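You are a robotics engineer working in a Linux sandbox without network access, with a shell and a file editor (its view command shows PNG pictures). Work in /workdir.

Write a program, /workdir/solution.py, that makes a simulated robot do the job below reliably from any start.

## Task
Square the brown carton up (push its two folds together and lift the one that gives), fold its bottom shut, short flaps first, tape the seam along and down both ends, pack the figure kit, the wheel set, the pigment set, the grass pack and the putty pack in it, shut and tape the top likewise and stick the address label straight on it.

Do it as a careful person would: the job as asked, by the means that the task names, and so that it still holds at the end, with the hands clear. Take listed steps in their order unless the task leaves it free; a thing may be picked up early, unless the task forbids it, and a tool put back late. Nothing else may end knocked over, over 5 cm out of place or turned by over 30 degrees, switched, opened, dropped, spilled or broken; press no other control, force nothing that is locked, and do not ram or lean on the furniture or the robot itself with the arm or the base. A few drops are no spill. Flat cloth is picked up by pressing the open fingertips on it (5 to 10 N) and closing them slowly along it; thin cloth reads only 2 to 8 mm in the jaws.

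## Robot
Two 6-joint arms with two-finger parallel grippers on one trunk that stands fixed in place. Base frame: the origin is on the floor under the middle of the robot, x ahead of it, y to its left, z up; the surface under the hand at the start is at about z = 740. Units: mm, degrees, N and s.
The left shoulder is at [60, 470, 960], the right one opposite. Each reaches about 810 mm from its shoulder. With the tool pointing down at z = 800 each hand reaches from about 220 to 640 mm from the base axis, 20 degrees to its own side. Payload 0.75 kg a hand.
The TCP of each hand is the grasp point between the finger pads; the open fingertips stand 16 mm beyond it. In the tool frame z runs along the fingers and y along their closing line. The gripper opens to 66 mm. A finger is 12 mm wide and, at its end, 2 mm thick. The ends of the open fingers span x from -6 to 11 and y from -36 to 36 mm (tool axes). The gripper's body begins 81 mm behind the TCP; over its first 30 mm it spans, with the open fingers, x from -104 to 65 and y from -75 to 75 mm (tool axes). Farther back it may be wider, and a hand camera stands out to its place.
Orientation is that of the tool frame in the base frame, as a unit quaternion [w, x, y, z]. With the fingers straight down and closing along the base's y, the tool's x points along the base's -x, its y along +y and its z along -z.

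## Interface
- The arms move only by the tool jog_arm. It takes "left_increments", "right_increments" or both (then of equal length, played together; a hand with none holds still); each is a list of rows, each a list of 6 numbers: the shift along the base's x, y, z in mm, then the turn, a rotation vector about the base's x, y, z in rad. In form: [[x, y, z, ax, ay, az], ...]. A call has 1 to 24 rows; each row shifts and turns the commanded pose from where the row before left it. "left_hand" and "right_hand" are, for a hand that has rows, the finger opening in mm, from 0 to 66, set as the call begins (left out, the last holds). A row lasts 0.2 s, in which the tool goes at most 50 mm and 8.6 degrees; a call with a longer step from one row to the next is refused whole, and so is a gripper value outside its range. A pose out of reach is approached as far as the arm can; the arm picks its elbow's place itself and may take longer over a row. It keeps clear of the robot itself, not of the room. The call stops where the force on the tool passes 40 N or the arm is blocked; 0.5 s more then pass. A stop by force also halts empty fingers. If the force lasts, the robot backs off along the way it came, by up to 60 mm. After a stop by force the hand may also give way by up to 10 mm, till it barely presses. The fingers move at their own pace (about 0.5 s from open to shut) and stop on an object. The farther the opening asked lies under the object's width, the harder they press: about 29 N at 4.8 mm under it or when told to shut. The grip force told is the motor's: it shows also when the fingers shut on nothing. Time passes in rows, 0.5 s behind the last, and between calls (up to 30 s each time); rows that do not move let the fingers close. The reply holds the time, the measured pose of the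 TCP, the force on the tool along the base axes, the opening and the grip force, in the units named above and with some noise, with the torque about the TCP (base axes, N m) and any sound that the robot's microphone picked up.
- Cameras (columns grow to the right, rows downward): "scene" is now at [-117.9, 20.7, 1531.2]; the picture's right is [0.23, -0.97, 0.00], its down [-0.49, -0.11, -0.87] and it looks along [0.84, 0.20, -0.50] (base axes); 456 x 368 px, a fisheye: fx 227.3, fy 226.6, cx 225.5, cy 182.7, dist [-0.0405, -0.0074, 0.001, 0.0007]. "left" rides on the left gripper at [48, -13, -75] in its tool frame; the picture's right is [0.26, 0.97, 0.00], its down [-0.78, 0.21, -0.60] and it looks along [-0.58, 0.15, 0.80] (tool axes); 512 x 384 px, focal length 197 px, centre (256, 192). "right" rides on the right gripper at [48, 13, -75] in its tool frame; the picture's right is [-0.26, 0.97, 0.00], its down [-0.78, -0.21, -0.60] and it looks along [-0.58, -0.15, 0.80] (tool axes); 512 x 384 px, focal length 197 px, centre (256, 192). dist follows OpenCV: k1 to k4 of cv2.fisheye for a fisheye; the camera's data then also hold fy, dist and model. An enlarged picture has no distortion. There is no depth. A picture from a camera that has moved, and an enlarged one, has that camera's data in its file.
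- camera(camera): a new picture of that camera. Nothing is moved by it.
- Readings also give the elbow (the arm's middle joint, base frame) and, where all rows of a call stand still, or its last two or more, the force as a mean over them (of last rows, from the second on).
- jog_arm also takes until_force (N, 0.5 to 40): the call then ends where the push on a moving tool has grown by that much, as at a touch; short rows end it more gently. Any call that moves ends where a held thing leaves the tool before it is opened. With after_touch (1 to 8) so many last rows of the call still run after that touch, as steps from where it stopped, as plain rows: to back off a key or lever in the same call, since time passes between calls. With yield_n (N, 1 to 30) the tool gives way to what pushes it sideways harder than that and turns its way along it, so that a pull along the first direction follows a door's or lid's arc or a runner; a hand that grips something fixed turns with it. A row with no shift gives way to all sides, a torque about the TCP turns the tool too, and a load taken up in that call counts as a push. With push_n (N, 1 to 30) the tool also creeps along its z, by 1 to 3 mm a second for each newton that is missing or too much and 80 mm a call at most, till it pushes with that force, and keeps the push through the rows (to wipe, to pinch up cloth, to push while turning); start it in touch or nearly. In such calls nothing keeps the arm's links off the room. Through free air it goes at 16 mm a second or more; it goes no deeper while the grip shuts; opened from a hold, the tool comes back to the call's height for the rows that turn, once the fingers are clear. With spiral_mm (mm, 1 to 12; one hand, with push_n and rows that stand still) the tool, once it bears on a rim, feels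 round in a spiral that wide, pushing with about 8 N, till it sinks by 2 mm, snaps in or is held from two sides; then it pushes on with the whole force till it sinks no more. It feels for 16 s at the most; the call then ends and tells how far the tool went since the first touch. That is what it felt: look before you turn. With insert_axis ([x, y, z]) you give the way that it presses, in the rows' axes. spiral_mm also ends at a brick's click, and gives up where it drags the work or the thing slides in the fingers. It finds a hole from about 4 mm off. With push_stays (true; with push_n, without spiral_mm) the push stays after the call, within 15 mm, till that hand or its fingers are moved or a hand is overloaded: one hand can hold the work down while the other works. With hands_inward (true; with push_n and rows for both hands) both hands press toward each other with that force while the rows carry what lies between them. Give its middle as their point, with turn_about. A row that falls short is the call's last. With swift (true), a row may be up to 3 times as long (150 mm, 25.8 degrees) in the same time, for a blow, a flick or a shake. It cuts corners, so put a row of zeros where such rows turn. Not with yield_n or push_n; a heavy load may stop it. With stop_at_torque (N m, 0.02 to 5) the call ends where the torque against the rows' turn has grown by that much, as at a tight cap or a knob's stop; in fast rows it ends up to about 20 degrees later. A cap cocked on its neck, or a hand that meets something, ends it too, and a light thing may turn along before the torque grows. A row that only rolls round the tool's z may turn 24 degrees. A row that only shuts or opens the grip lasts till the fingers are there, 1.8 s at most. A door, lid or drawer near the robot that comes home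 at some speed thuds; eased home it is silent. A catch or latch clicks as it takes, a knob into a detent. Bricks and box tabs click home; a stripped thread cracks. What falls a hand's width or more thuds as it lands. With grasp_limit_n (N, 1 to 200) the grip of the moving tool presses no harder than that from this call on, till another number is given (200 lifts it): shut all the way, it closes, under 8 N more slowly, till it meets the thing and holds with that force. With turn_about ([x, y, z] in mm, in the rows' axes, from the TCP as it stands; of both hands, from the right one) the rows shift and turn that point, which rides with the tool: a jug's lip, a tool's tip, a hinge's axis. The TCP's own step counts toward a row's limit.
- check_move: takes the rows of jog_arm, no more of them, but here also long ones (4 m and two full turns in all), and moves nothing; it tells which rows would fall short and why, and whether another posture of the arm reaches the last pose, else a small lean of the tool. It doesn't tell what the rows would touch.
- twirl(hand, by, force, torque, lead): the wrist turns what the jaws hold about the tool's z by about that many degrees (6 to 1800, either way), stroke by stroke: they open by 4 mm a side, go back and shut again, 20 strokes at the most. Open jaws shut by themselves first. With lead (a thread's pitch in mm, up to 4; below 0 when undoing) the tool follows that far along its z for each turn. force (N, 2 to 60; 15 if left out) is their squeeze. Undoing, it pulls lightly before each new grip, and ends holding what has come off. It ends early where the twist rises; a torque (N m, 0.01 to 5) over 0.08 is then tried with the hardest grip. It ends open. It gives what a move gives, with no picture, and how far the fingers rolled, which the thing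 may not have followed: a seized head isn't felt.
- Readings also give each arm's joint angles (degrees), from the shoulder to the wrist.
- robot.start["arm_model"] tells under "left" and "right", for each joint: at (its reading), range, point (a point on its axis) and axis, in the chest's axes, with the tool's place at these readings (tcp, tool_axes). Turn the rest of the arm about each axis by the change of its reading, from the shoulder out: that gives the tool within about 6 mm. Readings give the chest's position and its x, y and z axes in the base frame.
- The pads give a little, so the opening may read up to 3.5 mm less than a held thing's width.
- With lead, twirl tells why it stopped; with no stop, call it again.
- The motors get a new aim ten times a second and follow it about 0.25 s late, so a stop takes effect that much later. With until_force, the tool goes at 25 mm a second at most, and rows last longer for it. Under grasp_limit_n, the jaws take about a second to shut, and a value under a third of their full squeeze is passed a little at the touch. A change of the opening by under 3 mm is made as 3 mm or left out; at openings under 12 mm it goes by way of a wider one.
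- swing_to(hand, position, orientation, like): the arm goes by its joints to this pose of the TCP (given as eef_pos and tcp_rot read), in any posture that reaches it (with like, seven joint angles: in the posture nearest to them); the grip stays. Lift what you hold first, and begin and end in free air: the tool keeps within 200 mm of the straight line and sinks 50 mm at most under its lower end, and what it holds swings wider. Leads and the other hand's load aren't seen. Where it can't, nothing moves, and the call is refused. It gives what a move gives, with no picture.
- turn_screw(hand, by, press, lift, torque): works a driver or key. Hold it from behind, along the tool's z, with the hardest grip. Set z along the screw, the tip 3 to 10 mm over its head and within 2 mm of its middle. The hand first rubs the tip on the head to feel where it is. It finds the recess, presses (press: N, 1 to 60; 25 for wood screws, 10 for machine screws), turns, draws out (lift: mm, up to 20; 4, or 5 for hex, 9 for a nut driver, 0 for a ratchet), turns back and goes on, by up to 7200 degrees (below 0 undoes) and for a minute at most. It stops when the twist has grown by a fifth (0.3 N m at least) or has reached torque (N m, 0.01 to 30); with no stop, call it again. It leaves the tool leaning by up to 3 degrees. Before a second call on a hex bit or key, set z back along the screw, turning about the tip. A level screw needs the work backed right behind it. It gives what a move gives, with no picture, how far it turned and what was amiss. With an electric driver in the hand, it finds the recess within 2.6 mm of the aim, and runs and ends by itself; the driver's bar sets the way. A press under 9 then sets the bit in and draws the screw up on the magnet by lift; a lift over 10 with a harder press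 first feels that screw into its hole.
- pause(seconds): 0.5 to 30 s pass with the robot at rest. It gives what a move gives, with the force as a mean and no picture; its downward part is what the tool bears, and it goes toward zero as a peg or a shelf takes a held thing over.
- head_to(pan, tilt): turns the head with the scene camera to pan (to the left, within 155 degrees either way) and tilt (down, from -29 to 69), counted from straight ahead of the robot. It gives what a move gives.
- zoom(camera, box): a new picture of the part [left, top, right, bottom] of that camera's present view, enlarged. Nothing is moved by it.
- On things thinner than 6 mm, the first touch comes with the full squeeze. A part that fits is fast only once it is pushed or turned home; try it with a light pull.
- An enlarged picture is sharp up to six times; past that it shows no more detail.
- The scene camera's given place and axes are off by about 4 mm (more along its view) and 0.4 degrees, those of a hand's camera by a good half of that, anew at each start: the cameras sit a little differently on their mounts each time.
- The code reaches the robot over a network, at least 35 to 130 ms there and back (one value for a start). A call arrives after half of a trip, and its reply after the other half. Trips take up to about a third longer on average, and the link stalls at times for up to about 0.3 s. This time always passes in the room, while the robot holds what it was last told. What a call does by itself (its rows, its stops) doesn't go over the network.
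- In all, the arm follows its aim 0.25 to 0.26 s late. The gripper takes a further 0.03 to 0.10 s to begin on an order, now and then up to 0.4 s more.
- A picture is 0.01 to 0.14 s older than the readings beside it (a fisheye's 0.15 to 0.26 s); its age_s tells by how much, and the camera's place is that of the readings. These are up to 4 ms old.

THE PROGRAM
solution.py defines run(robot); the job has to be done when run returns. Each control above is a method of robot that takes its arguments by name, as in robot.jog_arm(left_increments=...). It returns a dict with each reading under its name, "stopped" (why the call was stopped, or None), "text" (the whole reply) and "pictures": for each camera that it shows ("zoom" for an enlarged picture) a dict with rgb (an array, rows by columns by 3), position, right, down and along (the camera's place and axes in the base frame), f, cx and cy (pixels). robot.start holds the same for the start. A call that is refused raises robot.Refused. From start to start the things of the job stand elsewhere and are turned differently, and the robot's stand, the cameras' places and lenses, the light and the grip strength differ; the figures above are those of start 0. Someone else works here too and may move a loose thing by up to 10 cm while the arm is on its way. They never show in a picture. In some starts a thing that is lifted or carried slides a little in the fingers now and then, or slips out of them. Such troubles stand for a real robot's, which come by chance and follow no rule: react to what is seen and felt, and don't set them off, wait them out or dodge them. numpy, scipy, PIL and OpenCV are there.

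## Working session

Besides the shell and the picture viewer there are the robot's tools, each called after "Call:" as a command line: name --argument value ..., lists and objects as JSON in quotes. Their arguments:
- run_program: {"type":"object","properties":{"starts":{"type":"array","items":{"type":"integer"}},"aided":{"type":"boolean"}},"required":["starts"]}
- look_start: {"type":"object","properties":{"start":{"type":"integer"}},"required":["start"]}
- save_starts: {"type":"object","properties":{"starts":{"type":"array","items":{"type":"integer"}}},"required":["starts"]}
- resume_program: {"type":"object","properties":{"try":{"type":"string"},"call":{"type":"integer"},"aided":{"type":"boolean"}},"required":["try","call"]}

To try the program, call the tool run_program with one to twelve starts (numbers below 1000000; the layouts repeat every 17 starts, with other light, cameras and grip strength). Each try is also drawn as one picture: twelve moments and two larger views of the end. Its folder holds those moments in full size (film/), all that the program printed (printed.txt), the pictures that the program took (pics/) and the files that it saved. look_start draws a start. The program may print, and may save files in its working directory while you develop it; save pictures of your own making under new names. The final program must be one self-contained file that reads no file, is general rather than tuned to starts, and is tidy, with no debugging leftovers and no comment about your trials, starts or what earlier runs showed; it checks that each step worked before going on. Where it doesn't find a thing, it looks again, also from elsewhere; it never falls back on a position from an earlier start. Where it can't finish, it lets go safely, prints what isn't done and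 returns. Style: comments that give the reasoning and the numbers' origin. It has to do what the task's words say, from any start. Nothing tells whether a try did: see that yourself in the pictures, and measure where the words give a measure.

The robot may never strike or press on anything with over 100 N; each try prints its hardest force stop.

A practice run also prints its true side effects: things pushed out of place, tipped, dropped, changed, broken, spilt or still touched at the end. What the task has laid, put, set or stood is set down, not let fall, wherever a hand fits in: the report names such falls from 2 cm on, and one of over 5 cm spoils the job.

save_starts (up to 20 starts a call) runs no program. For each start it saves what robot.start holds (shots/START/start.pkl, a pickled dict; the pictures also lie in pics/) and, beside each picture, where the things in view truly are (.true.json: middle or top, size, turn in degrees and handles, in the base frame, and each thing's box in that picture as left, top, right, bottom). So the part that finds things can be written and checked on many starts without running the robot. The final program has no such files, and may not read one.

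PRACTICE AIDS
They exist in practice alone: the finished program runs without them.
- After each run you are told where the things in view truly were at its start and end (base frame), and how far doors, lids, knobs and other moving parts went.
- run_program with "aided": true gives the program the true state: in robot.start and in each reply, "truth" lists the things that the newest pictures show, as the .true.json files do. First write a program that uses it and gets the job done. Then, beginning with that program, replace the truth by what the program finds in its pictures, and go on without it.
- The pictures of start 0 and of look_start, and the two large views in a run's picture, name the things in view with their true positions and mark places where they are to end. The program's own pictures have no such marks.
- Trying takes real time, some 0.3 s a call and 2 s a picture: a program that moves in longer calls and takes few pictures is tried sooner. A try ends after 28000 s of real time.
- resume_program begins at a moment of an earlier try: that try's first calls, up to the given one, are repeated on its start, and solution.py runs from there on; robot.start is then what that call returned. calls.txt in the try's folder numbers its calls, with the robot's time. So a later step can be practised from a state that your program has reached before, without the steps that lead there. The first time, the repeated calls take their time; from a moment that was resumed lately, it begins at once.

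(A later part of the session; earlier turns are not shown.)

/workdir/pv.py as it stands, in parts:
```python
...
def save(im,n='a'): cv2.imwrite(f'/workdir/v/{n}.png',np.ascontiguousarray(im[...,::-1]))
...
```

View /tmp/parked.png

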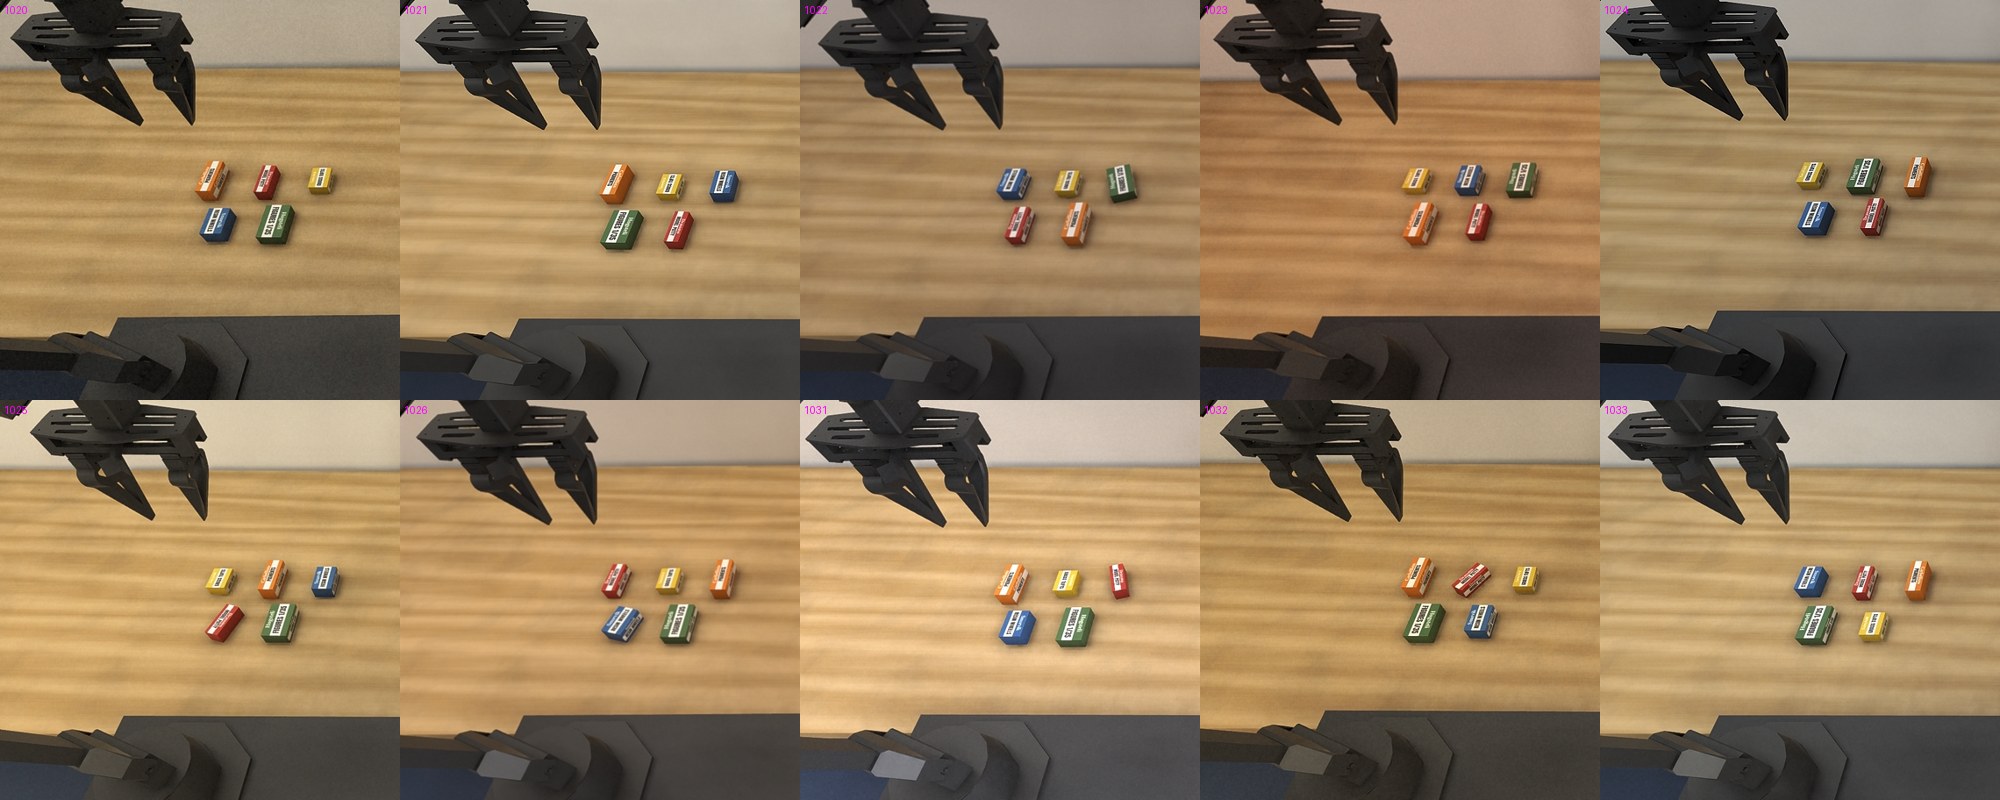

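```bash
cd /workdir && python3 - <<'E'
import glob,os
from PIL import Image, ImageDraw
rows=[(1025,46),(1033,104),(1026,124)]
im=Image.new('RGB',(230*8,230*3))
for r,(s,c) in enumerate(rows):
    d=f'runs/112_start{s}'
    calls=[l.split() for l in open(d+'/calls.txt') if l.strip()]
    zi=[int(x[0]) for x in calls if x[3]=='zoom']
    fs=sorted(glob.glob(d+'/pics/*_zoom.png'),key=lambda f:int(os.path.basename(f).split('_')[0]))
    n=zi.index(c)
    for k,j in enumerate(range(n-1,n+7)):
        t=Image.open(fs[j]).convert('RGB').resize((230,230));ImageDraw.Draw(t).text((4,4),f'{s} call {zi[j]}',fill=(255,0,255))
        im.paste(t,(230*k,230*r))
im.save('/tmp/abort.png')
E
```

```text
(no output)
```

View /tmp/abort.png

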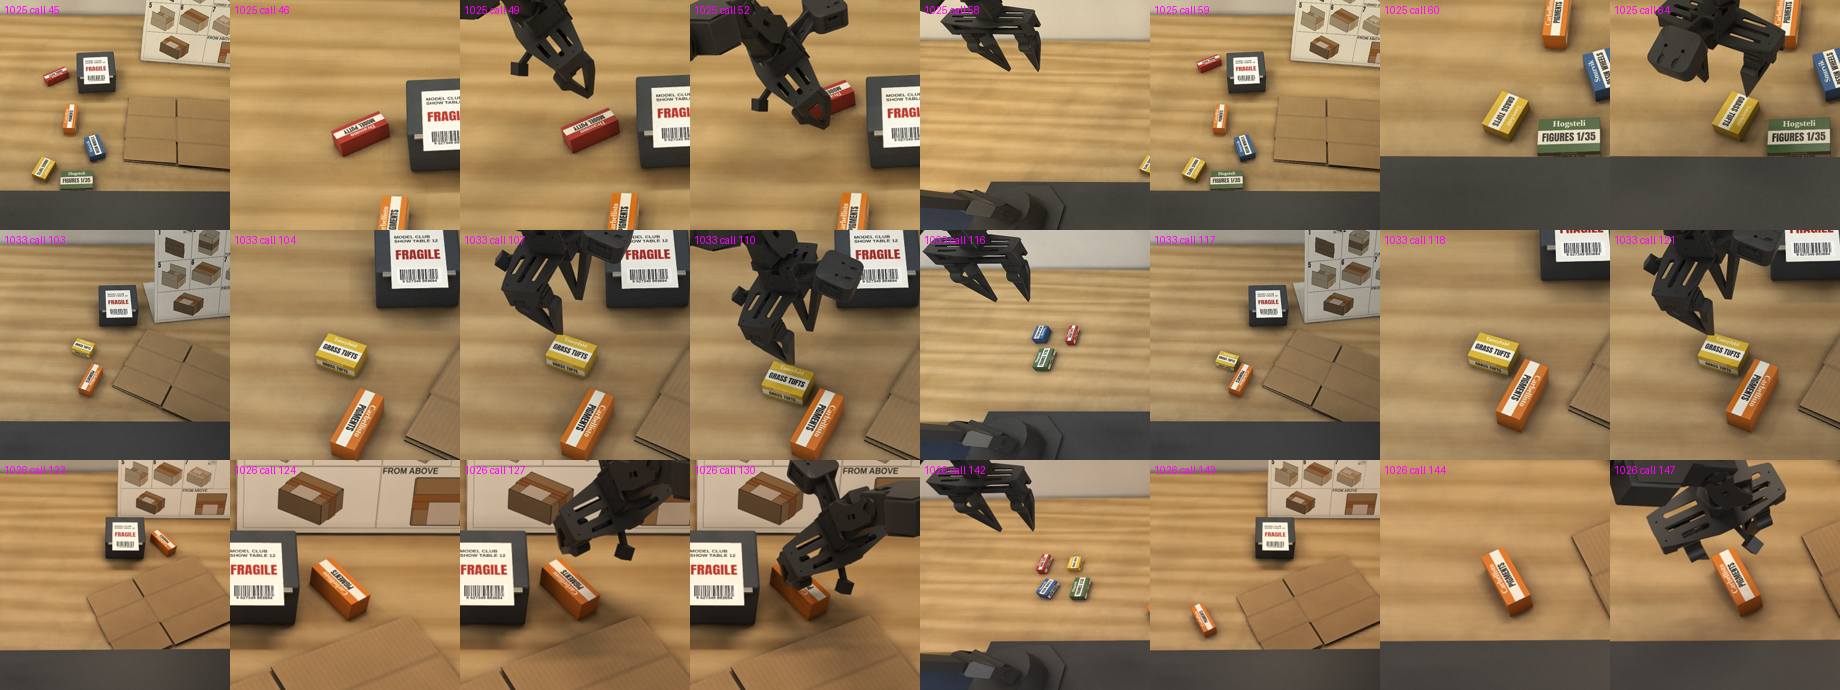

